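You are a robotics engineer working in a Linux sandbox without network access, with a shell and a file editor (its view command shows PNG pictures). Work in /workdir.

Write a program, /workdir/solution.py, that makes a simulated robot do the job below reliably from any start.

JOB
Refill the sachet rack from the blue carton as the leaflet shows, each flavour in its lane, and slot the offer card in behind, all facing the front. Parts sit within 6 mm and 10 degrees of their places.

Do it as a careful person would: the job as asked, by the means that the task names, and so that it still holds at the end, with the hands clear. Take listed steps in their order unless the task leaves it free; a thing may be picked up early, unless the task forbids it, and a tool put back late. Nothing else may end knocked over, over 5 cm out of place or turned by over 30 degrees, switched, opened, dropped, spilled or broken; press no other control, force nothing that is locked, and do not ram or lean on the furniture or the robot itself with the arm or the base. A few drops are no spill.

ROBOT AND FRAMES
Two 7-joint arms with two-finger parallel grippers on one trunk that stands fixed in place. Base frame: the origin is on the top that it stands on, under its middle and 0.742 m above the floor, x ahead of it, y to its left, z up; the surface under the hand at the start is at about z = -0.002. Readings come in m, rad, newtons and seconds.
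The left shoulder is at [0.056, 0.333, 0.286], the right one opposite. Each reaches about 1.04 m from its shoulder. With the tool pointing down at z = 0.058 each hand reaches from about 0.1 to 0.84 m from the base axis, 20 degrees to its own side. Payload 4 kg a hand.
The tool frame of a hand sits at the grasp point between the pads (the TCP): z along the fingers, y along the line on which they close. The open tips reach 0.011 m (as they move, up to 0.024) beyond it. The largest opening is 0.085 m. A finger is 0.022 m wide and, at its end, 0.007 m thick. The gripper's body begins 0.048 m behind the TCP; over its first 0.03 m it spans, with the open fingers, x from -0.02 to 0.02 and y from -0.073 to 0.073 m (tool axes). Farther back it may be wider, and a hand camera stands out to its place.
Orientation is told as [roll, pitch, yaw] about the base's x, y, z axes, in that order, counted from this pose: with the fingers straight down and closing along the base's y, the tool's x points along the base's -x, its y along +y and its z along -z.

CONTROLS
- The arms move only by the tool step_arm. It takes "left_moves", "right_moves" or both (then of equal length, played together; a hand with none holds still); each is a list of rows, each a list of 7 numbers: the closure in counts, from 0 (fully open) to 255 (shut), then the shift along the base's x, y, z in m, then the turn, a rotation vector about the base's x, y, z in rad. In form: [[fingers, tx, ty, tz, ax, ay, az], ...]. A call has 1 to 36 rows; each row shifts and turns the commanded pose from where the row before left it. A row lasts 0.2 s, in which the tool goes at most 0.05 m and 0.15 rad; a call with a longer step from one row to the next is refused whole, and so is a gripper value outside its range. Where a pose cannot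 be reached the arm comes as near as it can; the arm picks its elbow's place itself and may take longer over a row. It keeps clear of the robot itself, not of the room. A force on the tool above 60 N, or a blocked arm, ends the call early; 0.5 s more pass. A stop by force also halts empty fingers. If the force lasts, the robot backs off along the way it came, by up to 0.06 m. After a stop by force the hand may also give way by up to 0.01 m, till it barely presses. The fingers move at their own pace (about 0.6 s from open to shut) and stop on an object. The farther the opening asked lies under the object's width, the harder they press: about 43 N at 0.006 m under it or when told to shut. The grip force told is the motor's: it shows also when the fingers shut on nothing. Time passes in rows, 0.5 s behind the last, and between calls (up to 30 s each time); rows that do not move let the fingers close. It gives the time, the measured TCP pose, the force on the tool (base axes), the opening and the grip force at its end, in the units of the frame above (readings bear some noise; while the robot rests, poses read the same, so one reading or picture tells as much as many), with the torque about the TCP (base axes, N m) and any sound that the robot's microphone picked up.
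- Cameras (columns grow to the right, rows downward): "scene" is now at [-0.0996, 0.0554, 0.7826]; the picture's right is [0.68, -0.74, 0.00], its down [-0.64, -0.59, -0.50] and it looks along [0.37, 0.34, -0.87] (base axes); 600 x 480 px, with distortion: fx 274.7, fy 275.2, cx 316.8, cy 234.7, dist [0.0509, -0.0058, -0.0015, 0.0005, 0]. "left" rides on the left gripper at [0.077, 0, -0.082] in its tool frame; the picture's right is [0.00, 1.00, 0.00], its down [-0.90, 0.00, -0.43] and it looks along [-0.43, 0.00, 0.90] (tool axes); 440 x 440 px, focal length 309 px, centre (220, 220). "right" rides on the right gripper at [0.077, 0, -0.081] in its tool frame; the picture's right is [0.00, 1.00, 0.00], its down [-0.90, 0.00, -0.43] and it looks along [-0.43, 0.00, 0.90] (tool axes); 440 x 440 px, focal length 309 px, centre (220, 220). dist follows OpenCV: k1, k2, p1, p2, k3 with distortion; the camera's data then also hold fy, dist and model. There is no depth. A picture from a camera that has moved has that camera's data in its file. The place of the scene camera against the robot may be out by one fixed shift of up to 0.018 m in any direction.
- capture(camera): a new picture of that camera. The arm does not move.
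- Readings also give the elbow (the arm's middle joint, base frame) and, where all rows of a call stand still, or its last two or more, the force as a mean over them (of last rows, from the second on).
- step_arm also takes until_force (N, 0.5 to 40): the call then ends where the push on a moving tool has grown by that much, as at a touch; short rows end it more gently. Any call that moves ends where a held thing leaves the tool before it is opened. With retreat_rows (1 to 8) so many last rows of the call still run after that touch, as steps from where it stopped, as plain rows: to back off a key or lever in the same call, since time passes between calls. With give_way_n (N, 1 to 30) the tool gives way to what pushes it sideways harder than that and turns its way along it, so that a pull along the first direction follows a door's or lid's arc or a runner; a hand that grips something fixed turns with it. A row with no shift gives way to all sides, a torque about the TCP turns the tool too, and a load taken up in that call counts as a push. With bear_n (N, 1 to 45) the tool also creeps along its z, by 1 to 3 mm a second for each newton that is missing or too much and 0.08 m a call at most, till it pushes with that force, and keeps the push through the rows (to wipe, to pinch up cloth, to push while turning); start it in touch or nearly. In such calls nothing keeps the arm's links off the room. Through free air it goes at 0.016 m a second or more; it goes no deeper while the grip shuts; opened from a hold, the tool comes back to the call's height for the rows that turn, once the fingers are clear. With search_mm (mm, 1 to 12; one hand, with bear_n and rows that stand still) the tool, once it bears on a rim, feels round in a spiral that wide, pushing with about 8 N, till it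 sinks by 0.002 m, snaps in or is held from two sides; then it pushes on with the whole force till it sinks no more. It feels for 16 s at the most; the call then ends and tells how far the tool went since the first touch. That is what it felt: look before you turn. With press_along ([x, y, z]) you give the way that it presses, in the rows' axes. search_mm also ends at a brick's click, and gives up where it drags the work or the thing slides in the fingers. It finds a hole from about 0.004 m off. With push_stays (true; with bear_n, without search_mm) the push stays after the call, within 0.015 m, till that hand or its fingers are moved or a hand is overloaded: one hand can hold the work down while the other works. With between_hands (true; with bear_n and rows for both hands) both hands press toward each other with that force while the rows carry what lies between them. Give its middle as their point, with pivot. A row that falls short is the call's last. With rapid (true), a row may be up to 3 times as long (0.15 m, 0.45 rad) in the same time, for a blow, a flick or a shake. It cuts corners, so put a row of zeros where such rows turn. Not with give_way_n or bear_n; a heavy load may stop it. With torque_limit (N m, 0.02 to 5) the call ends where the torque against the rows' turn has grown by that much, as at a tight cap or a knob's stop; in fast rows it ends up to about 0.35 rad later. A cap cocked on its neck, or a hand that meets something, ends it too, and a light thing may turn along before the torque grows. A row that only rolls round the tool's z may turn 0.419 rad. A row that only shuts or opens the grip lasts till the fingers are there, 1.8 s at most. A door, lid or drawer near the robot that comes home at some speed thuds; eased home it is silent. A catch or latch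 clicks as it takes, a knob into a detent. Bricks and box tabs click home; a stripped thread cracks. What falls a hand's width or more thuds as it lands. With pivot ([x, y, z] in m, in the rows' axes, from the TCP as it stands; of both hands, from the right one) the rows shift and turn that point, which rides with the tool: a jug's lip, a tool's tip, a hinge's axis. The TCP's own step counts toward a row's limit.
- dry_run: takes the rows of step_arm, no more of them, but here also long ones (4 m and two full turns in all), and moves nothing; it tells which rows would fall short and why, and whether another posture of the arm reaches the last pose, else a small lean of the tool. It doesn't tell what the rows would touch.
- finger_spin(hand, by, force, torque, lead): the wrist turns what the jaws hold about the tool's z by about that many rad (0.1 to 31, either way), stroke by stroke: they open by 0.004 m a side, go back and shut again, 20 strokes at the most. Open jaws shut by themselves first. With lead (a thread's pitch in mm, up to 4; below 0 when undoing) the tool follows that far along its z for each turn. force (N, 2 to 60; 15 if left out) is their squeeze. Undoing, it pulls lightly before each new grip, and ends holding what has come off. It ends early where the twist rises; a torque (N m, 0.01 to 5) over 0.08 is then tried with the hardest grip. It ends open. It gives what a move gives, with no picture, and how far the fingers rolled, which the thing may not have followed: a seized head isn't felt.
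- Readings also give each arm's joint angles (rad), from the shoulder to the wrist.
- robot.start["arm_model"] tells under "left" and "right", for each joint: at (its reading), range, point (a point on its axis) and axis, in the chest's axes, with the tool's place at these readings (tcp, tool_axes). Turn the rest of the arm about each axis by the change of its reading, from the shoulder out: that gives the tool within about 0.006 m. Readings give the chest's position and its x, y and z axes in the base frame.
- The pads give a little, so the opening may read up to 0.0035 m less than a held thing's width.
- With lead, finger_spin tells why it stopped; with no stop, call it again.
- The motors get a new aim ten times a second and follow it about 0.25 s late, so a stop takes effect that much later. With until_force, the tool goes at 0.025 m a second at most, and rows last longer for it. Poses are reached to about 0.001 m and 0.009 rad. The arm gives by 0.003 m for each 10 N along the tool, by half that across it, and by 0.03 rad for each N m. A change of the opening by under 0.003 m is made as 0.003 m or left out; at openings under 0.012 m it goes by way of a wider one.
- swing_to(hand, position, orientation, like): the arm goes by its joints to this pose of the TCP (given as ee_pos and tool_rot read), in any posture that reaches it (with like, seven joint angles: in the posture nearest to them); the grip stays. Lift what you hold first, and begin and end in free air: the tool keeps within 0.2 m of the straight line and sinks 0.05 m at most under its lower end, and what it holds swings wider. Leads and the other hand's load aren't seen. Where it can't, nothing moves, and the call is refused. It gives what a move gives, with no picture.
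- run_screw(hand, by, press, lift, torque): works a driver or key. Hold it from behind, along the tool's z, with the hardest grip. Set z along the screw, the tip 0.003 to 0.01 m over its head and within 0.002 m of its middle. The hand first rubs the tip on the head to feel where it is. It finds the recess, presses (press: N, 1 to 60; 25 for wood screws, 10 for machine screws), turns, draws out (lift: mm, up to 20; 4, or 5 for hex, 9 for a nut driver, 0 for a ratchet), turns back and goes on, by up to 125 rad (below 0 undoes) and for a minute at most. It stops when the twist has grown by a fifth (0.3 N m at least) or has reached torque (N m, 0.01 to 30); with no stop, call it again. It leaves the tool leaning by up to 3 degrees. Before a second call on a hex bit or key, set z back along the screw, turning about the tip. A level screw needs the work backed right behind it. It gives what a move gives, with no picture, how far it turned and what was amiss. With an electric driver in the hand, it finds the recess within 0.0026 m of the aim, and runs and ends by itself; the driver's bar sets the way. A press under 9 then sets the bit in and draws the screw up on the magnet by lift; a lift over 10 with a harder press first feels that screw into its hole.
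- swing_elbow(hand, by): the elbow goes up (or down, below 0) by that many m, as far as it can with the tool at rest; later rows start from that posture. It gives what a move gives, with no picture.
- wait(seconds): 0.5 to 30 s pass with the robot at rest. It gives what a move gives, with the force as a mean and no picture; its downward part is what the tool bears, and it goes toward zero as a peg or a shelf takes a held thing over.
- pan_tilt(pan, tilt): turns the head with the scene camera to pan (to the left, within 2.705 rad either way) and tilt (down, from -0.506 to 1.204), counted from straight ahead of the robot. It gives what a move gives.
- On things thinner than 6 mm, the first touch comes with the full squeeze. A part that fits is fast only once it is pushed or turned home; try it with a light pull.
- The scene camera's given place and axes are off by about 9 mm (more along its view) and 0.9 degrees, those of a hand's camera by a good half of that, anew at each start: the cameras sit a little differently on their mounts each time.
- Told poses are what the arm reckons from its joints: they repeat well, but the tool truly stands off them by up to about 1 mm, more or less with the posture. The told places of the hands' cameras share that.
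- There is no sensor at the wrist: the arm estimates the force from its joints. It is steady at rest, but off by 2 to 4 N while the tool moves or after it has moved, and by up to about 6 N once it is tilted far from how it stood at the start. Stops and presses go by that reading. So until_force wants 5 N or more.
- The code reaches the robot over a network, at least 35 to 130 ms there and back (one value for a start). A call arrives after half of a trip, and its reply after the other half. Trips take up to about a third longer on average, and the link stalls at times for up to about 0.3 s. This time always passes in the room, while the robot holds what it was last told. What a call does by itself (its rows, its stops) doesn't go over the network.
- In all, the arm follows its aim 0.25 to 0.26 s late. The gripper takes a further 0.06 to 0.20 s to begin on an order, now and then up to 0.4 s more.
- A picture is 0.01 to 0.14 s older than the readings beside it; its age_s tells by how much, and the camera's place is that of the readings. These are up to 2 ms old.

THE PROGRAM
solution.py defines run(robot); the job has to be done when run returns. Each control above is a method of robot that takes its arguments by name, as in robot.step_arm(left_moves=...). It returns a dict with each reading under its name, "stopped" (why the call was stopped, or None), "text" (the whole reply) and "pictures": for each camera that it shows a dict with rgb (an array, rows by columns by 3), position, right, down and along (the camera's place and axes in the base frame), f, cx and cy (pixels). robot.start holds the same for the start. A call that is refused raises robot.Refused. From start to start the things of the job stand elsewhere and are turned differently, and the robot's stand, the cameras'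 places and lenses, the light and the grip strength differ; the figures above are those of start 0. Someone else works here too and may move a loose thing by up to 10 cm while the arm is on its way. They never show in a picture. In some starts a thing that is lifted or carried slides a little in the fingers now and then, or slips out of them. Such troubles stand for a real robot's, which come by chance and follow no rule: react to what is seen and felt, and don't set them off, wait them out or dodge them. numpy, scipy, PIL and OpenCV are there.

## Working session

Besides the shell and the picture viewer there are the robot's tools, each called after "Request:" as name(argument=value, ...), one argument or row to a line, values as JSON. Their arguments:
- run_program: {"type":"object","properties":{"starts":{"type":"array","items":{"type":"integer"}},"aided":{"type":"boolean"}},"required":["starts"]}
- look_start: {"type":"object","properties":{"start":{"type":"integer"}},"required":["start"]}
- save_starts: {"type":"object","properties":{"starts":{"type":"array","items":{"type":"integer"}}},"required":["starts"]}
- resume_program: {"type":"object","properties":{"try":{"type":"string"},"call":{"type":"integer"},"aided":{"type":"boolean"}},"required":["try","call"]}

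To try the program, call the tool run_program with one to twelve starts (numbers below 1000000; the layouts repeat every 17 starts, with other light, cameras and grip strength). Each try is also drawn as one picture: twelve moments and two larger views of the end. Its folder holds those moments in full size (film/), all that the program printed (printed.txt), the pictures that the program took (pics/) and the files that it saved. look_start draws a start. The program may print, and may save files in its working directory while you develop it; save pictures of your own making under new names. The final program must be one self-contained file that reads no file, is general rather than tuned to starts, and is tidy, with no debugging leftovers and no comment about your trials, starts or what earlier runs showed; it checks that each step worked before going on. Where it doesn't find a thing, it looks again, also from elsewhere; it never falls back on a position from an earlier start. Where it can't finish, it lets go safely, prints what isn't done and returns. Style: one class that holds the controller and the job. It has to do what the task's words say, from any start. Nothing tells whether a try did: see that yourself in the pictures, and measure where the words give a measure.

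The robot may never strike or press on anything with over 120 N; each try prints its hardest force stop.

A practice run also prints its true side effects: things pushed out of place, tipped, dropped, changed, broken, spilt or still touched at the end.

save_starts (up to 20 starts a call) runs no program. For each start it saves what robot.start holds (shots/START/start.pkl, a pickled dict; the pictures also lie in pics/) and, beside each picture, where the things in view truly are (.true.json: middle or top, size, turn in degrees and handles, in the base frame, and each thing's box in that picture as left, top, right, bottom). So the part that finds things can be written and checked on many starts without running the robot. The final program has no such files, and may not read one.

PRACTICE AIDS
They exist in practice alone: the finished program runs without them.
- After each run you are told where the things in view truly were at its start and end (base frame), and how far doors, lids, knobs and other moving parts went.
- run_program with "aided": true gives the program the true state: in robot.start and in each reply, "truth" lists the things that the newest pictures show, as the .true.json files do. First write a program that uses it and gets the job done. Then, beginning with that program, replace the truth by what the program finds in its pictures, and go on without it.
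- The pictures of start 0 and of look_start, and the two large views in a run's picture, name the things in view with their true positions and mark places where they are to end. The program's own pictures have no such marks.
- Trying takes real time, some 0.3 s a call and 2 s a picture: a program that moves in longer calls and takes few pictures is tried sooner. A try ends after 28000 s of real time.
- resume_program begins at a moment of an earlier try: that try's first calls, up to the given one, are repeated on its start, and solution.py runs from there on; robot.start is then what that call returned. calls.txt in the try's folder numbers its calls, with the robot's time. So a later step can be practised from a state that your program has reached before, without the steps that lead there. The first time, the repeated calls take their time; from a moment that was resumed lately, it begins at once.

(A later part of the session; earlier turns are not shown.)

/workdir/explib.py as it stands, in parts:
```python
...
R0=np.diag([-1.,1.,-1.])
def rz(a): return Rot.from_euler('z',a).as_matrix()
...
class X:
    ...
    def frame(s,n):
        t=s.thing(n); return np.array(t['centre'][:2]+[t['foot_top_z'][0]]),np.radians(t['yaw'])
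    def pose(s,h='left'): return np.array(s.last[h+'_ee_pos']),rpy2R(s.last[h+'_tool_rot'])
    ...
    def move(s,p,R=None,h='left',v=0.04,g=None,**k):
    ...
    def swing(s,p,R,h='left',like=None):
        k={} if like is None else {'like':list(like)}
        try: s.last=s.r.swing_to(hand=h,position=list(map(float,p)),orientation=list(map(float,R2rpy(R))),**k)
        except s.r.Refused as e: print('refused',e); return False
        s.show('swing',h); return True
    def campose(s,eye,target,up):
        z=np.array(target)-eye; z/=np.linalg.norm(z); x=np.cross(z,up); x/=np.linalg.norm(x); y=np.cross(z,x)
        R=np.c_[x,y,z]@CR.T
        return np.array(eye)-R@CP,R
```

Request:
run_program(
  starts=[0],
  aided=true,
)

```text
start 0: the program ran to its end; ended at 40 s after 33 calls; force stops 0; side effects: none; picture: runs/002_start0/film.png
truly, at the start (base frame, m): sachet rack middle [0.339, 0.402, 0.059], turned -123.0 degrees; corn cracker sachet middle [0.417, 0.717, 0.063], turned -129.0 degrees; lime biscuit sachet middle [0.363, 0.65, 0.063], turned -129.0 degrees; sea salt cracker sachet middle [0.448, 0.692, 0.063], turned 51.0 degrees; lime biscuit sachet middle [0.48, 0.667, 0.063], turned -129.0 degrees; corn cracker sachet middle [0.426, 0.6, 0.063], turned 51.0 degrees; sea salt cracker sachet middle [0.457, 0.575, 0.063], turned -129.0 degrees; sea salt cracker sachet middle [0.542, 0.617, 0.063], turned -129.0 degrees; corn cracker sachet middle [0.488, 0.55, 0.063], turned -129.0 degrees; lime biscuit sachet middle [0.573, 0.592, 0.063], turned 51.0 degrees; offer card middle [0.124, 0.149, 0.104], turned -133.0 degrees; plum cracker sachet middle [0.395, 0.625, 0.063], turned -129.0 degrees; sachet rack leaflet middle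 [0.596, 0.181, 0.13], turned -124.0 degrees; blue refill carton middle [0.468, 0.621, 0.029], turned -129.0 degrees; plum cracker sachet middle [0.511, 0.642, 0.063], turned -129.0 degrees; card holder middle [0.123, 0.15, 0.013], turned -133.0 degrees
truly, at the end (base frame, m): sachet rack middle [0.339, 0.402, 0.059], turned -123.0 degrees; lime biscuit sachet middle [0.48, 0.667, 0.063], turned -129.0 degrees; corn cracker sachet middle [0.426, 0.6, 0.063], turned 51.0 degrees; sea salt cracker sachet middle [0.457, 0.575, 0.063], turned -129.0 degrees; sea salt cracker sachet middle [0.542, 0.617, 0.063], turned -129.0 degrees; corn cracker sachet middle [0.488, 0.55, 0.063], turned -129.0 degrees; offer card middle [0.124, 0.149, 0.104], turned -133.0 degrees; card holder middle [0.123, 0.15, 0.013], turned -133.0 degrees; plum cracker sachet middle [0.395, 0.625, 0.063], turned -129.0 degrees; sachet rack leaflet middle [0.596, 0.181, 0.13], turned -124.0 degrees; blue refill carton middle [0.468, 0.621, 0.029], turned -129.0 degrees; plum cracker sachet middle [0.511, 0.642, 0.063], turned -129.0 degrees
.7006, 0.3604] [-0.002, 0.0, 0.002] F [1.8, -0.7, 0.2] w 0.0852 0.1 q [-0.684, 0.318, 0.461, 1.328, -0.14, 1.527, -2.011] None
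swing 10.2 [0.4682, 0.622, 0.2977] [-0.005, -0.004, -2.253] F [2.8, 1.0, -1.4] w 0.0852 0.0 q [-0.543, 0.475, 0.133, 1.265, -0.058, 1.408, -0.22] None
move 12.1 [0.4931, 0.6515, 0.199] [0.005, 0.006, -2.251] F [1.3, 0.6, -0.5] w 0.0852 0.0 q [-0.571, 0.625, 0.129, 1.335, -0.086, 1.182, -0.183] None
move 15.9 [0.4212, 0.6584, 0.2471] [0.0, -0.003, -0.681] F [1.0, 1.1, -1.8] w 0.0852 0.1 q [-0.405, 0.501, 0.539, 1.45, -0.265, 1.264, -1.491] None
move 17.3 [0.3584, 0.709, 0.1582] [-0.002, -0.005, -0.681] F [2.6, -0.4, 0.8] w 0.0852 0.1 q [-0.579, 0.588, 0.517, 1.621, -0.333, 1.021, -1.262] None
move 18.7 [0.4216, 0.6585, 0.2481] [0.0, 0.005, -0.681] F [0.8, -0.6, -2.7] w 0.0852 0.1 q [-0.391, 0.503, 0.553, 1.447, -0.262, 1.267, -1.494] None
move 20.8 [0.305, 0.424, 0.2776] [0.002, 0.002, -0.578] F [1.7, 1.1, -0.6] w 0.0852 0.1 q [0.091, -0.089, 0.424, 2.037, 0.042, 1.185, -2.25] None
move 25.5 [0.4154, 0.3103, 0.2707] [-0.536, 0.995, 1.606] F [3.2, -1.7, 1.8] w 0.0852 0.1 q [0.194, 0.744, 1.532, 2.368, -1.194, 2.051, -3.063] None
move 26.3 [0.4175, 0.3109, 0.2686] [-0.534, 0.995, 1.614] F [3.2, -1.8, 2.1] w 0.0852 0.0 q [0.19, 0.75, 1.527, 2.372, -1.204, 2.049, -3.065] None
move 27.1 [0.4194, 0.3092, 0.2672] [-0.546, 1.002, 1.614] F [2.7, -1.5, 0.3] w 0.0852 0.1 q [0.188, 0.756, 1.518, 2.384, -1.218, 2.051, -3.06] None
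move 28.0 [0.4201, 0.3013, 0.2623] [-0.532, 1.007, 1.644] F [4.0, -1.8, 1.5] w 0.0852 0.0 q [0.209, 0.761, 1.524, 2.416, -1.236, 2.04, -3.065] None
move 28.8 [0.4237, 0.278, 0.2371] [-0.469, 1.044, 1.777] F [4.9, 2.3, 1.5] w 0.0852 0.0 q [0.223, 0.792, 1.452, 2.536, -1.328, 1.986, -3.054] None
move 29.6 [0.4382, 0.2869, 0.2193] [-0.431, 1.063, 1.852] F [3.3, -1.8, 0.8] w 0.0852 0.1 q [0.185, 0.892, 1.41, 2.529, -1.403, 2.047, -3.054] None
move 34.2 [0.3387, 0.4019, 0.2776] [0.0, -0.003, -0.573] F [1.4, 1.2, -1.7] w 0.0852 0.0 q [0.815, -0.065, 1.035, 1.995, 0.059, 1.178, -2.37] None
move 37.3 [0.3602, 0.4355, 0.2775] [0.0, 0.002, -2.145] F [1.3, -0.5, 0.2] w 0.0852 0.0 q [0.735, 0.084, 1.175, 1.922, -0.082, 1.187, -0.527] None
move 38.5 [0.3819, 0.4697, 0.1679] [-0.004, -0.002, -2.142] F [0.2, 1.3, 0.9] w 0.0852 0.1 q [0.351, 0.407, 1.016, 2.047, -0.433, 0.922, -0.101] None
move 40.2 [0.2961, 0.3342, 0.1668] [0.005, 0.005, -2.15] F [2.3, 2.3, -1.0] w 0.0852 0.1 q [1.107, 0.047, 1.196, 2.372, -0.061, 0.747, -0.859] None
```

```bash
cd /workdir && head -c 2500 runs/002_start0/printed.txt; ls runs/002_start0 runs/002_start0/pics; cat runs/002_start0/calls.txt | head -5; cat > mont.py <<'E'
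import sys,cv2,numpy as np
out=sys.argv[1]; cols=int(sys.argv[2]); sc=float(sys.argv[3]); fs=sys.argv[4:]
ims=[]
for f in fs:
    im=cv2.imread(f); im=cv2.resize(im,None,fx=sc,fy=sc,interpolation=cv2.INTER_CUBIC if sc>1 else cv2.INTER_AREA)
    cv2.putText(im,f.split('/')[-1][:-4],(3,12),0,0.45,(0,255,255),1); ims.append(im)
H=max(i.shape[0] for i in ims);W=max(i.shape[1] for i in ims)
rows=(len(ims)+cols-1)//cols
o=np.zeros((rows*H,cols*W,3),np.uint8)
for k,i in enumerate(ims): o[k//cols*H:k//cols*H+i.shape[0],k%cols*W:k%cols*W+i.shape[1]]=i
cv2.imwrite(out,o)
E
python3 mont.py v/a.png 4 1 runs/002_start0/pics/*left.png
```

```text
<class 'list'> [{'name': 'sachet rack', 'centre': [0.339, 0.402, 0.059], 'size': [0.27, 0.167, 0.122], 'yaw': -123.0, 'tilt': 0, 'foot_top_z': [-0.002, 0.12]}, {'name': 'corn cracker sachet', 'centre': [0.417, 0.717, 0.063], 'size': [0.076, 0.017, 0.123], 'yaw': -129.0, 'tilt': 0, 'foot_top_z': [0.002, 0.125]}, {'
move 2.1 [0.2501, -0.15, 0.4199] [0.002, -0.002, -0.002] F [1.2, 1.3, 0.2] w 0.0852 0.0 q [0.759, -0.124, 0.005, 1.613, 0.0, 1.651, 2.388] None
time: 2.1
left_ee_pos: [0.2103, 0.7812, 0.2678]
left_tool_rot: [-0.002, 0.0, 0.002]
left_force: [0.2, 0.0, 0.3]
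left_wrist_torque: [0.01, 0.03, 0.0]
left_gripper_width: 0.0852
left_grasp_force: 0.1
left_joint angles: [-0.944, 0.447, 0.476, 1.449, -0.208, 1.297, -1.705]
left_elbow: [0.163, 0.483, 0.6642]
right_ee_pos: [0.2501, -0.15, 0.4199]
right_tool_rot: [0.002, -0.002, -0.002]
right_force: [1.2, 1.3, 0.2]
right_wrist_torque: [-0.12, 0.16, -0.07]
right_gripper_width: 0.0852
right_grasp_force: 0.0
right_joint angles: [0.759, -0.124, 0.005, 1.613, 0.0, 1.651, 2.388]
right_elbow: [0.026, -0.37, 0.703]
right joints allow a turn about the tool's z of: [5.585, -0.698]
chest position: [0.0001, 0.0001, 0.2857]
chest axes: [[1.0, -0.0001, 0.0], [0.0001, 1.0, 0.0], [0.0, 0.0, 1.0]]
head pan, tilt: [0.742, 1.049]
dict_keys(['stopped', 'text', 'time', 'left_ee_pos', 'left_tool_rot', 'left_force', 'left_wrist_torque', 'left_gripper_width', 'left_grasp_force', 'left_joint angles', 'left_elbow', 'right_ee_pos', 'right_tool_rot', 'right_force', 'right_wrist_torque', 'right_gripper_width', 'right_grasp_force', 'right_joint angles', 'right_elbow', "right joints allow a turn about the tool's z of", 'chest position', 'chest axes', 'head pan, tilt', 'truth', 'pictures']) dict_keys([])
move 4.2 [0.2994, 0.7006, 0.3604] [-0.002, 0.0, 0.002] F [1.8, -0.7, 0.2] w 0.0852 0.1 q [-0.684, 0.318, 0.461, 1.328, -0.14, 1.527, -2.011] None
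swing 10.2 [0.4682, 0.622, 0.2977] [-0.005, -0.004, -2.253] F [2.8, 1.0, -1.4] w 0.0852 0.0 q [-0.543, 0.475, 0.133, 1.265, -0.058, 1.408, -0.22] None
move 12.1 [0.4931, 0.6515, 0.199] [0.005, 0.006, -2.251] F [1.3, 0.6, -0.5] w 0.0852 0.0 q [-0.571, 0.625, 0.129, 1.335, -0.086, 1.182, -0.183] None
move 15.9 [0.4212, 0.6584, 0.2471] [0.0, -0.003, -0.681] F [1.0, 1.1, -1.8] w 0.0852 0.1 q [-0.405, 0.501, 0.539, 1.45, -0.265, 1.264, -1.491] None
move 17.3 [0.3584, 0.709, 0.1582] [-0.002, -0.005, -0.681] F [2.6, -0.4, 0.8] w 0.0852 0.1 q [-0.579, 0.588, 0.517, 1.621, -0.333, 1.021, -1.262] None
move 18.runs/002_start0:
calls.txt
film
film.png
pics
printed.txt
solution.py

runs/002_start0/pics:
000_left.json
000_left.png
000_right.json
000_right.png
000_scene.json
000_scene.png
005_left.json
005_left.png
007_left.json
007_left.png
010_left.json
010_left.png
012_left.json
012_left.png
015_left.json
015_left.png
018_left.json
018_left.png
020_left.json
020_left.png
022_left.json
022_left.png
024_left.json
024_left.png
026_left.json
026_left.png
028_left.json
028_left.png
032_left.json
032_left.png
034_left.json
034_left.png
037_left.json
037_left.png
038_scene.json
038_scene.png
1 2.1 s step_arm
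2 4.2 s step_arm
3 10.2 s swing_to
4 10.2 s capture
5 12.1 s step_arm
```

View /workdir/v/a.png

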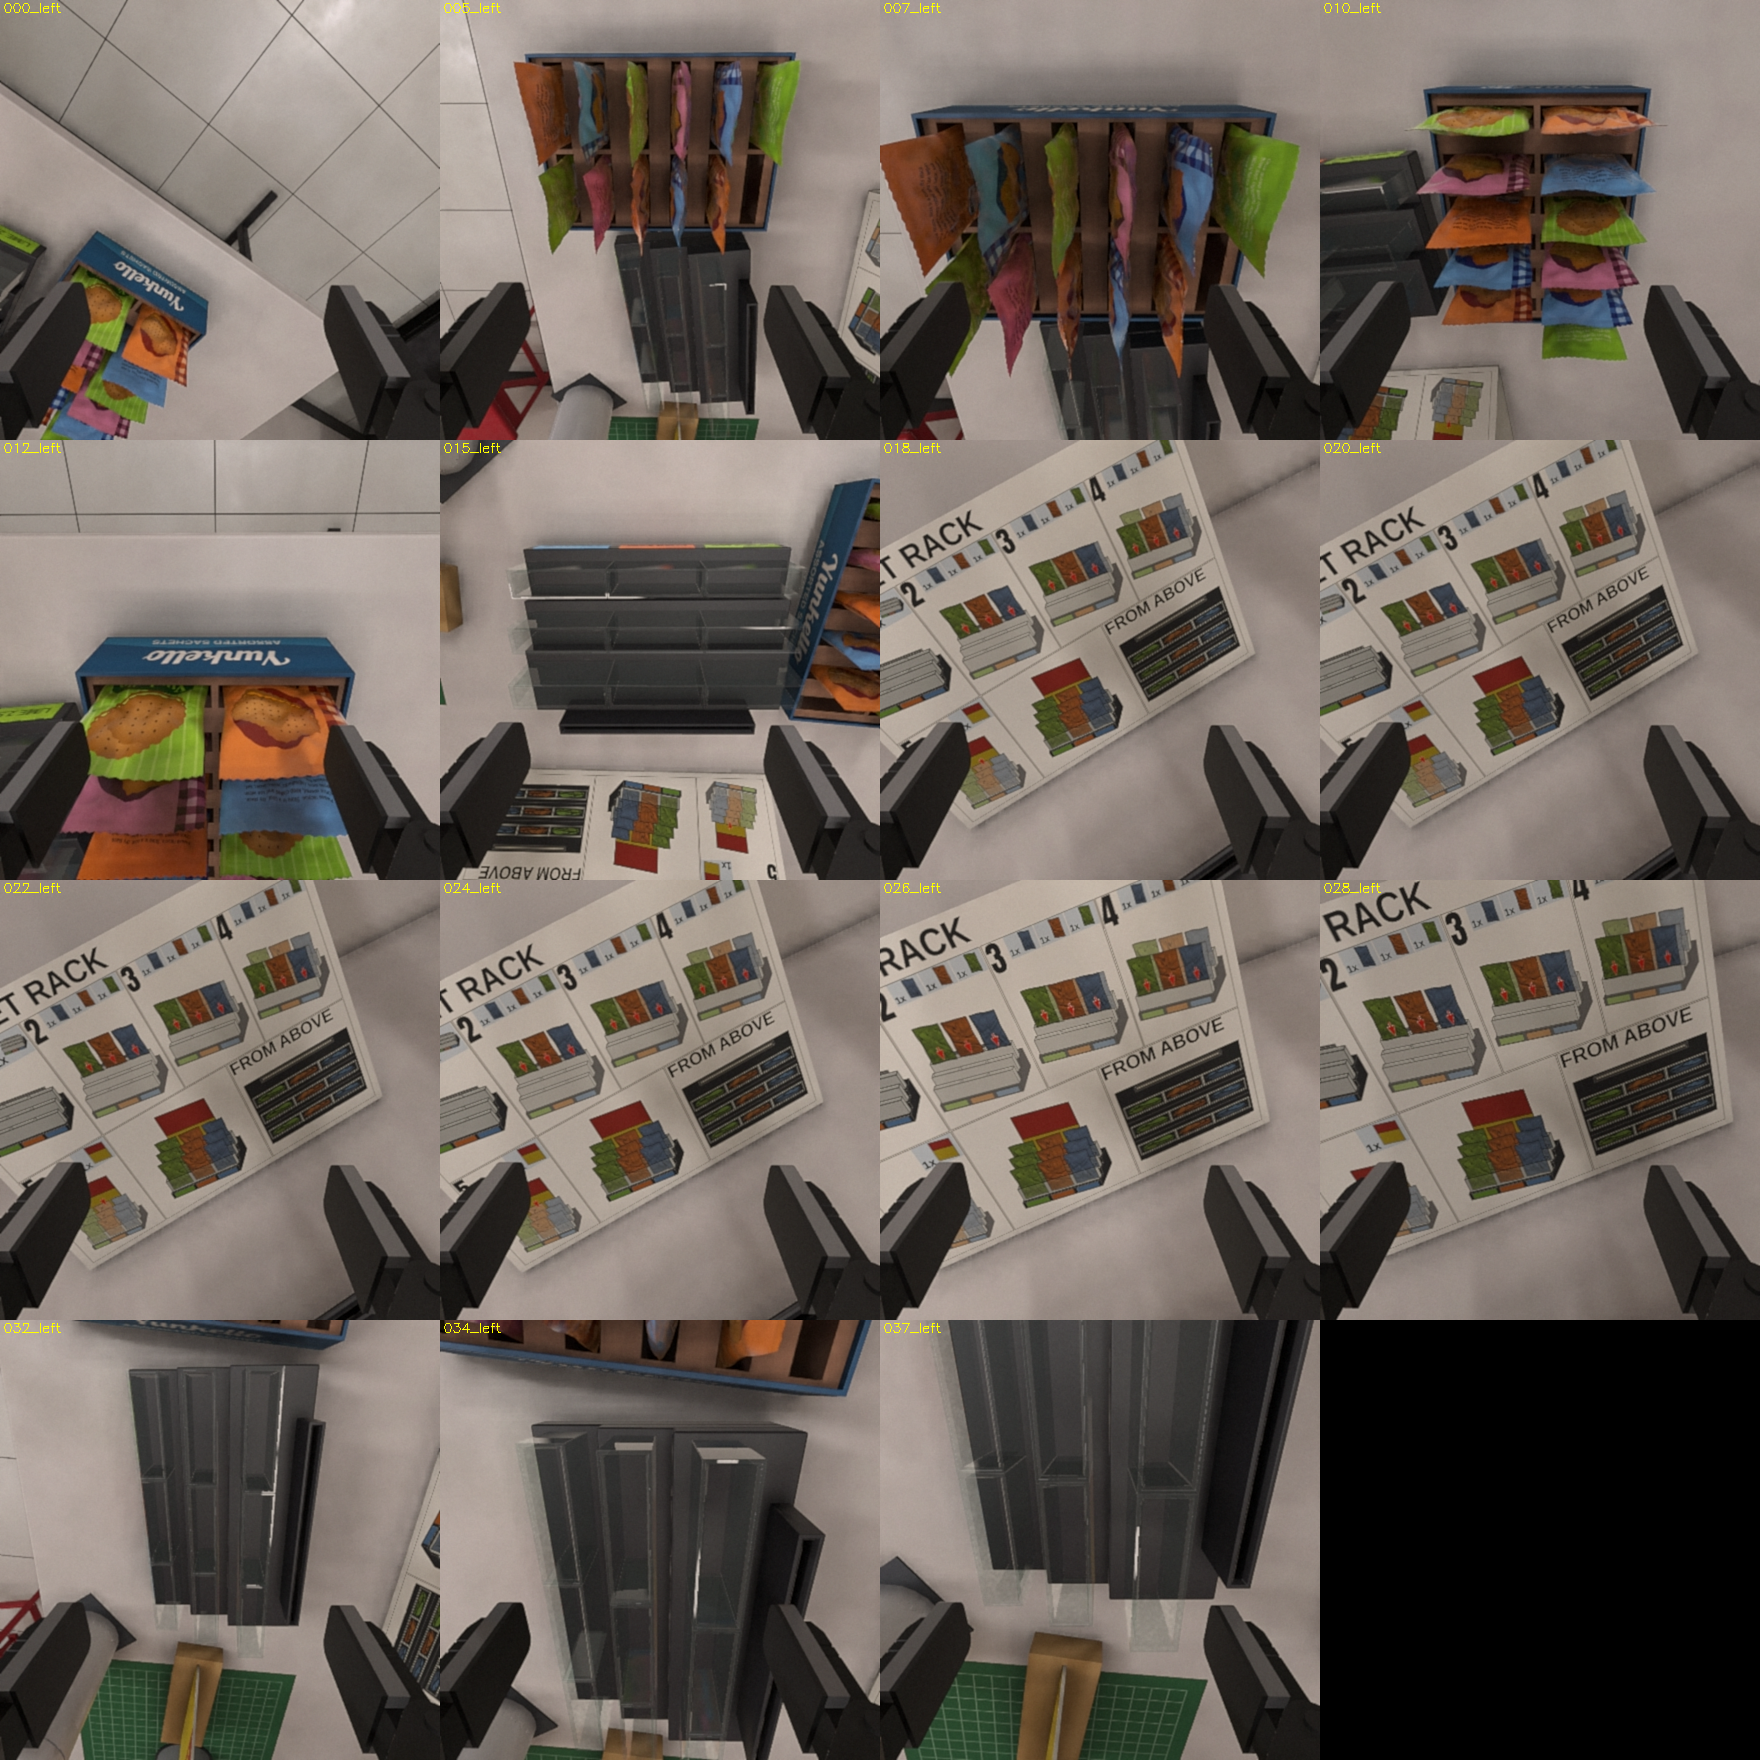

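```bash
cd /workdir && P=runs/002_start0/pics; python3 mont.py v/a.png 2 2 $P/028_left.png $P/015_left.png $P/034_left.png $P/010_left.png
```

```text
(no output)
```

View /workdir/v/a.png

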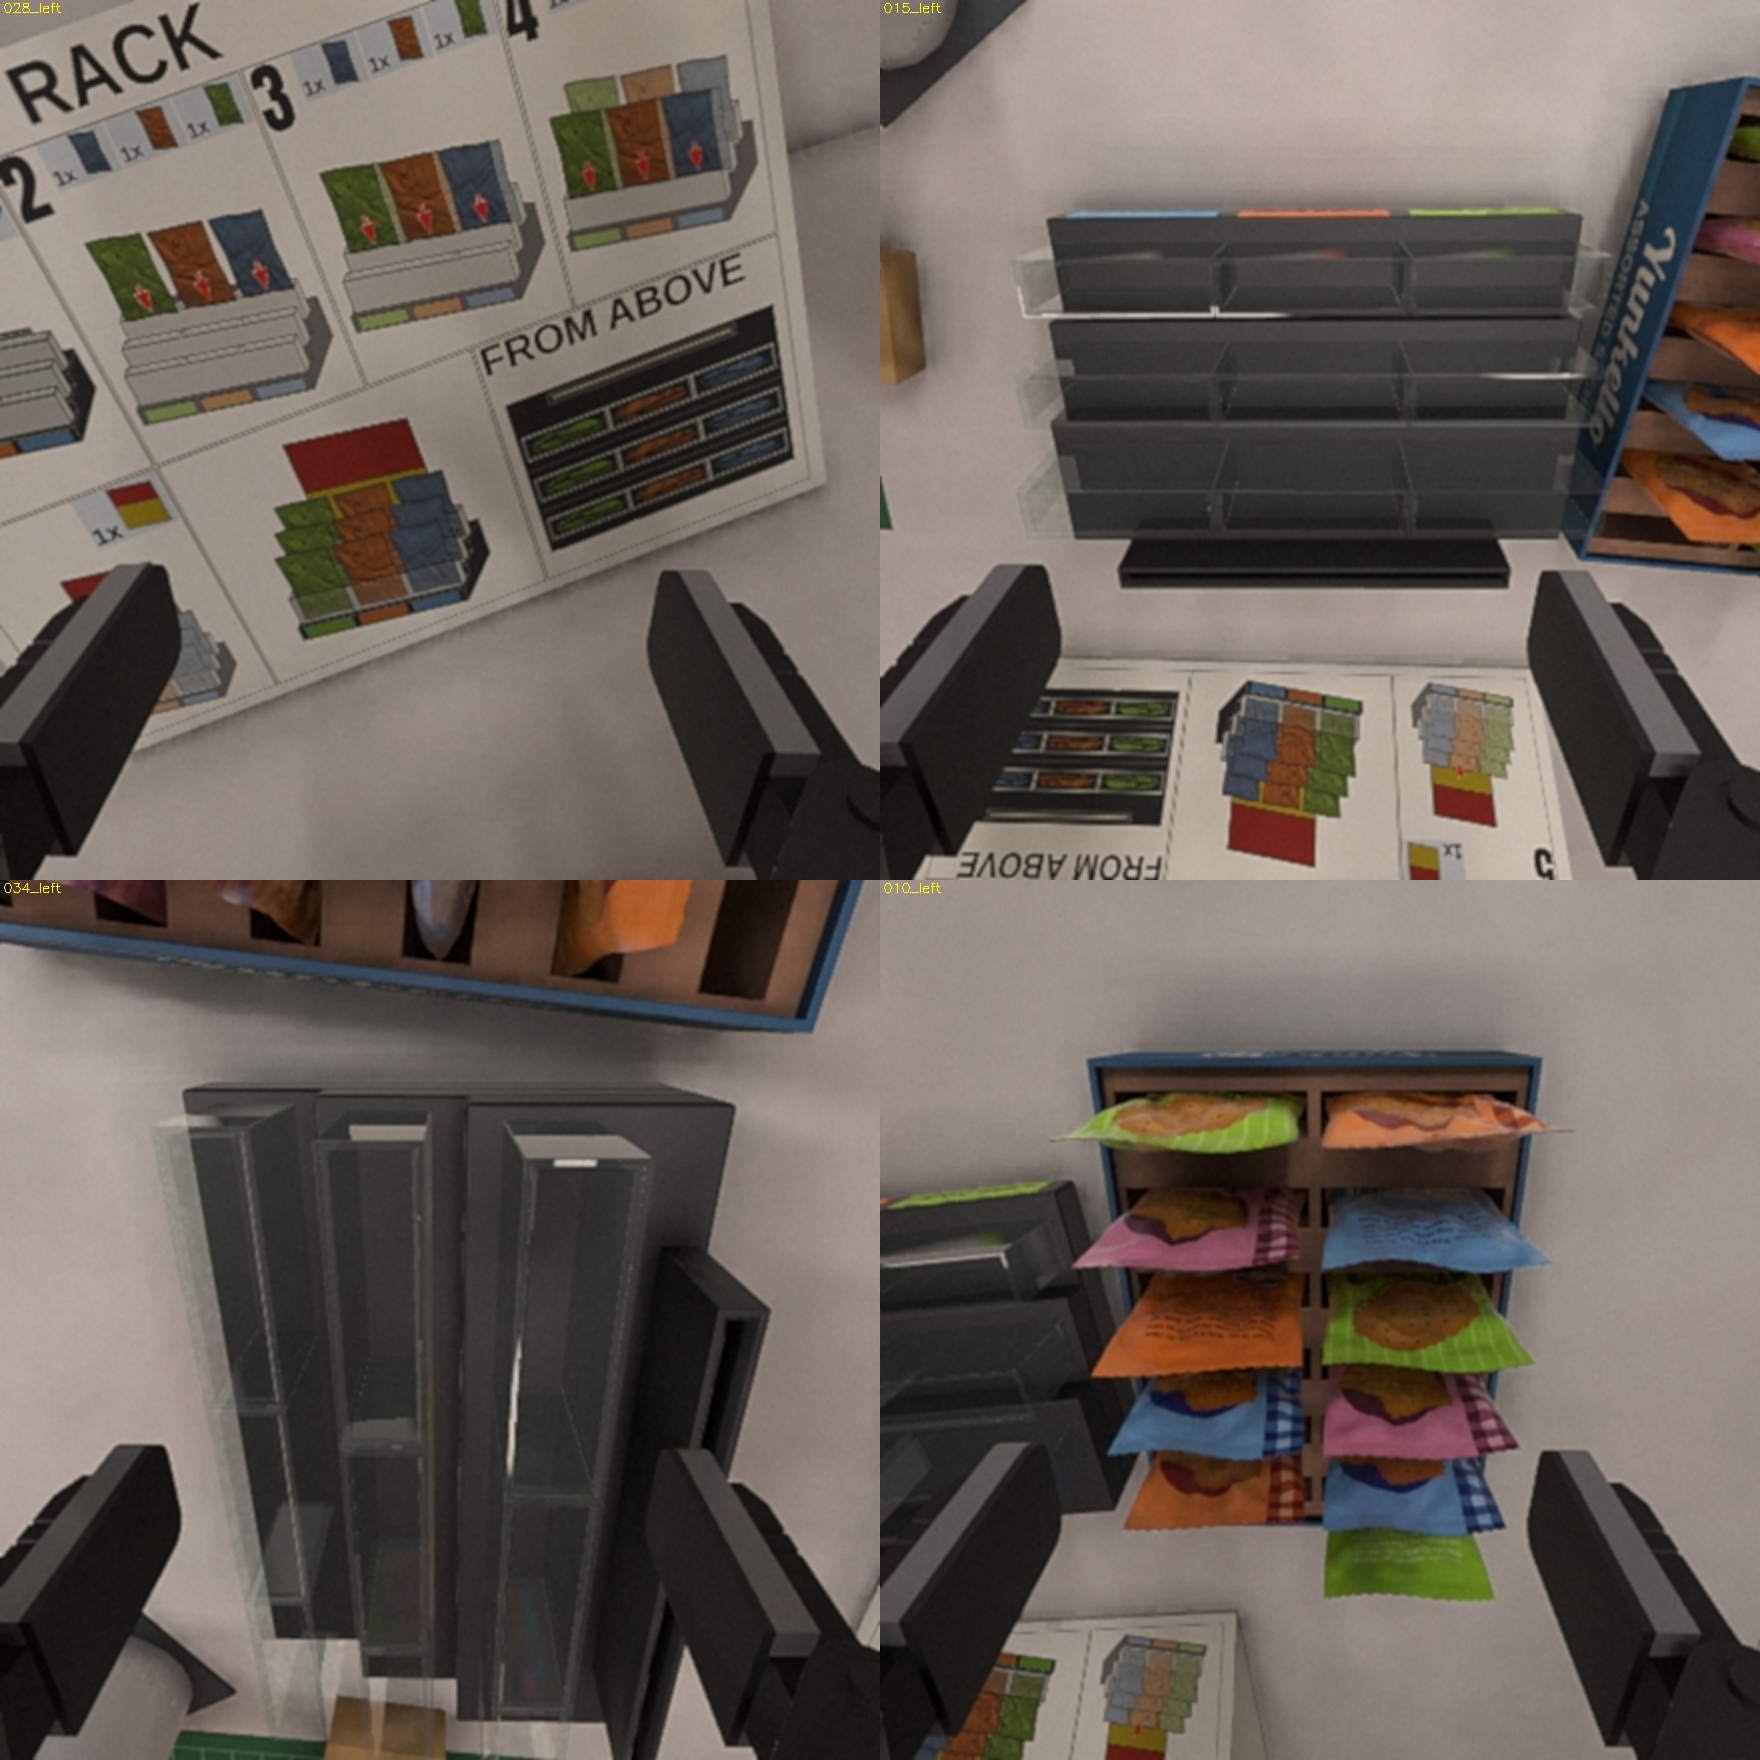

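View /workdir/runs/002_start0/film.png

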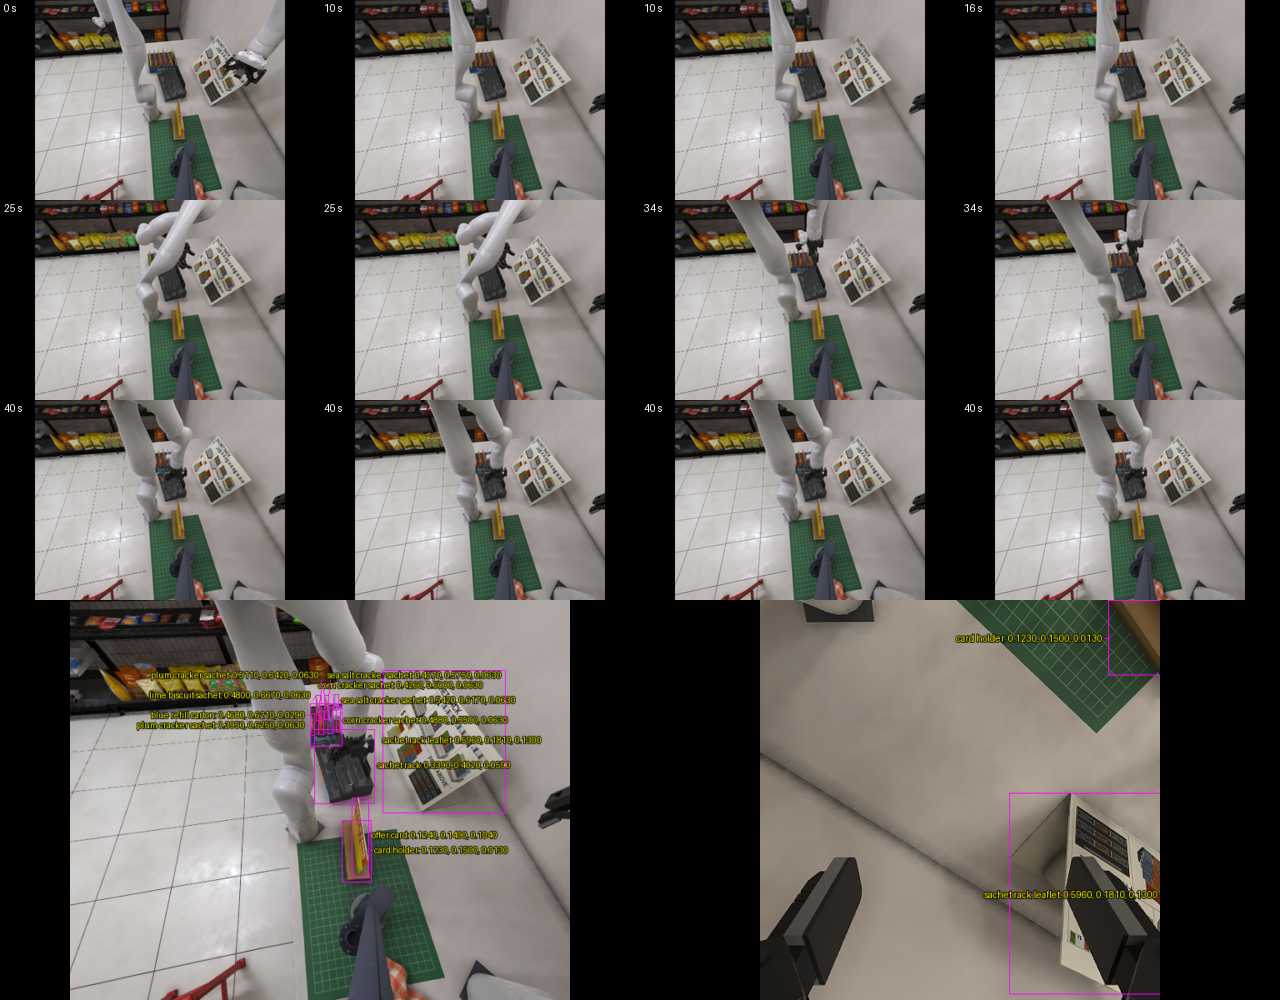

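```bash
cd /workdir && cat > e2.py <<'E'
def run(robot):
    x=X(robot)
    L,la=x.frame('sachet rack leaflet'); K,ka=x.frame('sachet rack'); C,ca=x.frame('blue refill carton'); H,ha=x.frame('offer card')
    x.move([0.3,-0.2,0.42],h='right')
    x.move([0.3,0.7,0.36])
    def view(O,a,eye,tg,up,h='left',like=None):
        p,R=x.campose(O+rz(a)@eye,O+rz(a)@tg,rz(a)@up)
        x.move(p,R,h=h); robot.capture(camera=h)
    x.swing(K+rz(ka)@[0,-0.04,0.3],rz(ka+np.pi/2)@R0,like=[-0.3,0.0,0,2,0,1.2,-2.2])
    view(L,la,[-0.1,-0.17,0.36],[-0.1,0.0,0.17],[0,-1,-0.3])
    view(L,la,[-0.1,-0.19,0.28],[-0.1,-0.04,0.1],[0,-1,-0.3])
    x.move(K+rz(ka)@[0,-0.04,0.25],rz(ka+np.pi/2)@R0)
    x.move(K+rz(ka)@[0,-0.09,0.2],rz(ka+np.pi/2)@R0); robot.capture(camera='left')
    x.move(K+rz(ka)@[-0.08,-0.06,0.15],rz(ka+np.pi/2)@R0); robot.capture(camera='left')
    x.move(K+rz(ka)@[-0.08,0.03,0.16],rz(ka+np.pi/2)@R0); robot.capture(camera='left')
    x.move(K+rz(ka)@[0.08,0.03,0.16],rz(ka+np.pi/2)@R0); robot.capture(camera='left')
    x.move(K+rz(ka)@[0,0,0.22],rz(ka+0.8)@R0); robot.capture(camera='left')
    x.move(K+rz(ka)@[0,0,0.22],rz(ka-0.8)@R0); robot.capture(camera='left')
    x.move(K+rz(ka)@[0,0.05,0.22],rz(ka-np.pi/2)@R0); robot.capture(camera='left')
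    x.move(K+rz(ka)@[0.04,0.0,0.25],rz(ka-2.4)@R0); robot.capture(camera='left')
    x.move(K+rz(ka)@[0.06,0.0,0.25],rz(ka-np.pi)@R0); robot.capture(camera='left')
    x.move(K+rz(ka)@[0.13,0.0,0.2],rz(ka-np.pi)@R0); robot.capture(camera='left')
    x.move(K+rz(ka)@[0.06,0.0,0.3],rz(ka-np.pi)@R0)
    x.swing(K+rz(ka)@[0.1,0.0,0.3],rz(ka)@R0,like=[0,0.0,0,2,0,1.2,-1]); robot.capture(camera='left')
    x.move(H+rz(ha)@[-0.1,0.0,0.3],rz(ha)@R0); robot.capture(camera='left')
    x.move(H+rz(ha)@[0.0,0.0,0.3],rz(ha)@R0); robot.capture(camera='left')
    print(robot.dry_run(left_moves=[[0,0,0,-0.02,0,0,0]]*8))
    x.move(H+rz(ha)@[0.0,0.0,0.24],rz(ha)@R0); robot.capture(camera='left'); robot.capture(camera='scene')
    for g in [60,120,150,180,210,255]:
        x.move(x.pose()[0],g=g)
        if g in(150,255): robot.capture(camera='left')
    x.move(H+rz(ha)@[-0.05,0.1,0.3],rz(ha-1.0)@R0,g=0); robot.capture(camera='left')
    print(robot.pan_tilt(pan=0.3,tilt=1.2)['pictures'].keys()); robot.capture(camera='scene')
    p,R=x.campose(np.array([0.42,-0.15,0.5]),np.array([0,0.05,0.35]),[0,0,1])
    x.swing(p,R,h='right'); robot.capture(camera='right')
E
cat explib.py e2.py > solution.py
```

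```text
(no output)
```

Request:
run_program(
  starts=[0],
  aided=true,
)

```text
start 0: the program ran to its end; ended at 58 s after 53 calls; force stops 0; side effects: none; picture: runs/003_start0/film.png
truly, at the start (base frame, m): sachet rack middle [0.339, 0.402, 0.059], turned -123.0 degrees; corn cracker sachet middle [0.417, 0.717, 0.063], turned -129.0 degrees; lime biscuit sachet middle [0.363, 0.65, 0.063], turned -129.0 degrees; sea salt cracker sachet middle [0.448, 0.692, 0.063], turned 51.0 degrees; lime biscuit sachet middle [0.48, 0.667, 0.063], turned -129.0 degrees; corn cracker sachet middle [0.426, 0.6, 0.063], turned 51.0 degrees; sea salt cracker sachet middle [0.457, 0.575, 0.063], turned -129.0 degrees; sea salt cracker sachet middle [0.542, 0.617, 0.063], turned -129.0 degrees; corn cracker sachet middle [0.488, 0.55, 0.063], turned -129.0 degrees; lime biscuit sachet middle [0.573, 0.592, 0.063], turned 51.0 degrees; offer card middle [0.124, 0.149, 0.104], turned -133.0 degrees; plum cracker sachet middle [0.395, 0.625, 0.063], turned -129.0 degrees; sachet rack leaflet middle [0.596, 0.181, 0.13], turned -124.0 degrees; blue refill carton middle [0.468, 0.621, 0.029], turned -129.0 degrees; plum cracker sachet middle [0.511, 0.642, 0.063], turned -129.0 degrees; card holder middle [0.123, 0.15, 0.013], turned -133.0 degrees
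truly, at the end (base frame, m): sachet rack middle [0.339, 0.402, 0.059], turned -123.0 degrees; corn cracker sachet middle [0.417, 0.717, 0.063], turned -129.0 degrees; lime biscuit sachet middle [0.363, 0.65, 0.063], turned -129.0 degrees; sea salt cracker sachet middle [0.448, 0.692, 0.063], turned 51.0 degrees; lime biscuit sachet middle [0.48, 0.667, 0.063], turned -129.0 degrees; corn cracker sachet middle [0.426, 0.6, 0.063], turned 51.0 degrees; sea salt cracker sachet middle [0.457, 0.575, 0.063], turned -129.0 degrees; sea salt cracker sachet middle [0.542, 0.617, 0.063], turned -129.0 degrees; corn cracker sachet middle [0.488, 0.55, 0.063], turned -129.0 degrees; lime biscuit sachet middle [0.573, 0.592, 0.063], turned 51.0 degrees; offer card middle [0.124, 0.149, 0.104], turned -133.0 degrees; card holder middle [0.123, 0.15, 0.013], turned -133.0 degrees; sachet rack leaflet middle [0.596, 0.181, 0.13], turned -124.0 degrees
: [0.002, 0.125]}, {'name': 'lime biscuit sachet', 'centre': [0.48, 0.667, 0.063], 'size': [0.076, 0.017, 0.123], 'yaw': -129.0, 'tilt': 0, 'foot_top_z': [0.002, 0.125]}, {'name': 'corn cracker sachet', 'centre': [0.426, 0.6, 0.063], 'size': [0.076, 0.017, 0.123], 'yaw': 51.0, 'tilt': 0, 'foot_top_z': [0.002, 0.125]}, {'name': 'sea salt cracker sachet', 'centre': [0.457, 0.575, 0.063], 'size': [0.076, 0.017, 0.123], 'yaw': -129.0, 'tilt': 0, 'foot_top_z': [0.002, 0.125]}, {'name': 'sea salt cracker sachet', 'centre': [0.542, 0.617, 0.063], 'size': [0.076, 0.017, 0.123], 'yaw': -129.0, 'tilt': 0, 'foot_top_z': [0.002, 0.125]}, {'name': 'corn cracker sachet', 'centre': [0.488, 0.55, 0.063], 'size': [0.076, 0.017, 0.123], 'yaw': -129.0, 'tilt': 0, 'foot_top_z': [0.002, 0.125]}, {'name': 'lime biscuit sachet', 'centre': [0.573, 0.592, 0.063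], 'size': [0.076, 0.017, 0.123], 'yaw': 51.0, 'tilt': 0, 'foot_top_z': [0.002, 0.125]}, {'name': 'offer card', 'centre': [0.124, 0.149, 0.104], 'size': [0.18, 0.003, 0.2], 'yaw': -133.0, 'tilt': 1, 'foot_top_z': [0.004, 0.204]}, {'name': 'card holder', 'centre': [0.123, 0.15, 0.013], 'size': [0.2, 0.07, 0.03], 'yaw': -133.0, 'tilt': 0, 'foot_top_z': [-0.002, 0.028]}], 'pictures': {}}
move 47.8 [0.124, 0.1493, 0.2441] [-0.003, -0.005, -2.325] F [1.7, 0.2, 1.0] w 0.0852 0.0 q [0.047, -0.344, -0.815, 2.236, -0.276, 1.166, -1.536] None
move 48.9 [0.1239, 0.1494, 0.2443] [0.007, -0.005, -2.325] F [2.2, 1.0, 0.7] w 0.0653 0.1 q [0.054, -0.356, -0.803, 2.241, -0.283, 1.161, -1.527] None
move 50.0 [0.1239, 0.1494, 0.2443] [0.007, -0.005, -2.325] F [2.2, 0.9, 0.7] w 0.0451 0.0 q [0.054, -0.356, -0.803, 2.241, -0.281, 1.161, -1.527] None
move 51.0 [0.1239, 0.1493, 0.2443] [0.007, -0.005, -2.325] F [2.3, 0.9, 0.5] w 0.0353 0.1 q [0.054, -0.356, -0.803, 2.241, -0.281, 1.161, -1.527] None
move 52.0 [0.1239, 0.1493, 0.2443] [0.007, -0.005, -2.325] F [2.3, 0.8, 0.5] w 0.0252 0.1 q [0.054, -0.356, -0.803, 2.241, -0.281, 1.161, -1.527] None
move 53.0 [0.1239, 0.1493, 0.2443] [0.007, -0.005, -2.325] F [2.3, 0.8, 0.5] w 0.0151 0.1 q [0.054, -0.356, -0.803, 2.241, -0.281, 1.161, -1.527] None
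move 54.1 [0.1239, 0.1493, 0.2443] [0.007, -0.005, -2.325] F [2.3, 1.0, 0.6] w 0.0 31.1 q [0.054, -0.356, -0.803, 2.241, -0.281, 1.161, -1.527] None
move 56.3 [0.2314, 0.1168, 0.3043] [-0.003, -0.007, 2.964] F [2.3, 0.4, 0.0] w 0.0847 0.0 q [0.18, -0.054, -0.658, 1.909, -0.035, 1.283, -0.649] None
dict_keys([])
refused it found no way there; nothing moved
```

```bash
cd /workdir && cut -c1-420 runs/003_start0/printed.txt | head -24 | tail -22 | sed 's/ F \[[^]]*\] w [0-9.]* [0-9.]*//'; P=runs/003_start0/pics; python3 mont.py v/a.png 4 1 $(ls $P/*left.png | sed -n '2,17p')
```

```text
swing 6.6 [0.3057, 0.4232, 0.2979] [0.004, 0.0, -0.578] q [-0.321, -0.091, 0.04, 1.976, 0.005, 1.251, -2.204] None
move 9.6 [0.5906, 0.3052, 0.3013] [-0.005, -0.283, -0.588] q [-0.103, 0.382, -0.068, 1.442, -0.162, 1.098, -2.452] None
move 11.6 [0.5739, 0.3172, 0.2177] [-0.002, -0.25, -0.599] q [-0.136, 0.435, -0.093, 1.635, -0.148, 0.88, -2.403] None
move 13.8 [0.3031, 0.4237, 0.2481] [0.002, -0.005, -0.576] q [-0.304, -0.044, 0.072, 2.108, 0.0, 1.073, -2.192] None
move 14.9 [0.2647, 0.4509, 0.1984] [0.0, 0.004, -0.576] q [-0.379, -0.017, 0.155, 2.272, 0.007, 0.888, -2.035] None
move 16.3 [0.3327, 0.5025, 0.147] [0.0, 0.005, -0.576] q [-0.464, 0.272, 0.122, 2.142, -0.042, 0.733, -1.951] None
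move 18.3 [0.4067, 0.4535, 0.1583] [0.0, -0.005, -0.574] q [-0.276, 0.333, 0.094, 1.993, -0.047, 0.813, -2.171] None
move 20.7 [0.3218, 0.3174, 0.1584] [0.0, -0.004, -0.574] q [0.051, 0.126, 0.01, 2.292, -0.005, 0.721, -2.604] None
move 22.5 [0.3396, 0.4023, 0.218] [0.0, -0.002, -1.346] q [-0.187, 0.068, 0.079, 2.105, -0.009, 0.969, -1.525] None
move 25.5 [0.3393, 0.4023, 0.2171] [-0.004, 0.007, -2.951] q [-0.257, 0.066, -0.002, 2.11, 0.003, 0.958, 0.061] None
move 27.4 [0.3807, 0.3747, 0.2183] [0.007, -0.005, 2.568] q [-0.236, 0.159, -0.105, 2.0, 0.016, 0.993, 0.698] None
move 29.4 [0.3168, 0.3688, 0.2485] [0.002, 0.004, 1.74] q [-0.297, -0.037, -0.131, 2.098, -0.009, 1.084, 1.571] None
move 31.2 [0.3069, 0.3511, 0.2485] [-0.008, 0.0, 0.993] q [-0.23, -0.073, -0.124, 2.131, -0.016, 1.077, 2.262] None
move 32.4 [0.2677, 0.2928, 0.1968] [0.004, -0.004, 0.997] q [-0.119, -0.072, -0.274, 2.325, -0.019, 0.887, 2.002] None
move 33.8 [0.3066, 0.3519, 0.2989] [-0.005, 0.011, 0.997] q [-0.284, -0.12, -0.154, 1.997, -0.031, 1.267, 2.286] None
swing 44.0 [0.285, 0.3188, 0.2976] [0.0, 0.0, -2.148] q [-0.108, -0.178, -0.124, 2.046, -0.023, 1.272, -1.0] None
move 45.5 [0.1915, 0.2221, 0.3041] [0.0, 0.007, -2.318] q [0.066, -0.363, -0.382, 2.115, -0.129, 1.365, -1.222] None
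move 46.7 [0.1244, 0.1483, 0.3043] [-0.002, 0.001, -2.323] q [0.084, -0.405, -0.702, 2.07, -0.26, 1.396, -1.515] None
{'stopped': None, 'text': 'every row is in reach', 'every row is in reach': '', 'truth': [{'name': 'sachet rack', 'centre': [0.339, 0.402, 0.059], 'size': [0.27, 0.167, 0.122], 'yaw': -123.0, 'tilt': 0, 'foot_top_z': [-0.002, 0.12]}, {'name': 'corn cracker sachet', 'centre': [0.417, 0.717, 0.063], 'size': [0.076, 0.017, 0.123], 'yaw': -129.0, 'tilt': 0, 'foot_top_z': [0.002, 0.125]}, {'name': 'lime biscuit sachet', '
move 47.8 [0.124, 0.1493, 0.2441] [-0.003, -0.005, -2.325] q [0.047, -0.344, -0.815, 2.236, -0.276, 1.166, -1.536] None
move 48.9 [0.1239, 0.1494, 0.2443] [0.007, -0.005, -2.325] q [0.054, -0.356, -0.803, 2.241, -0.283, 1.161, -1.527] None
move 50.0 [0.1239, 0.1494, 0.2443] [0.007, -0.005, -2.325] q [0.054, -0.356, -0.803, 2.241, -0.281, 1.161, -1.527] None
```

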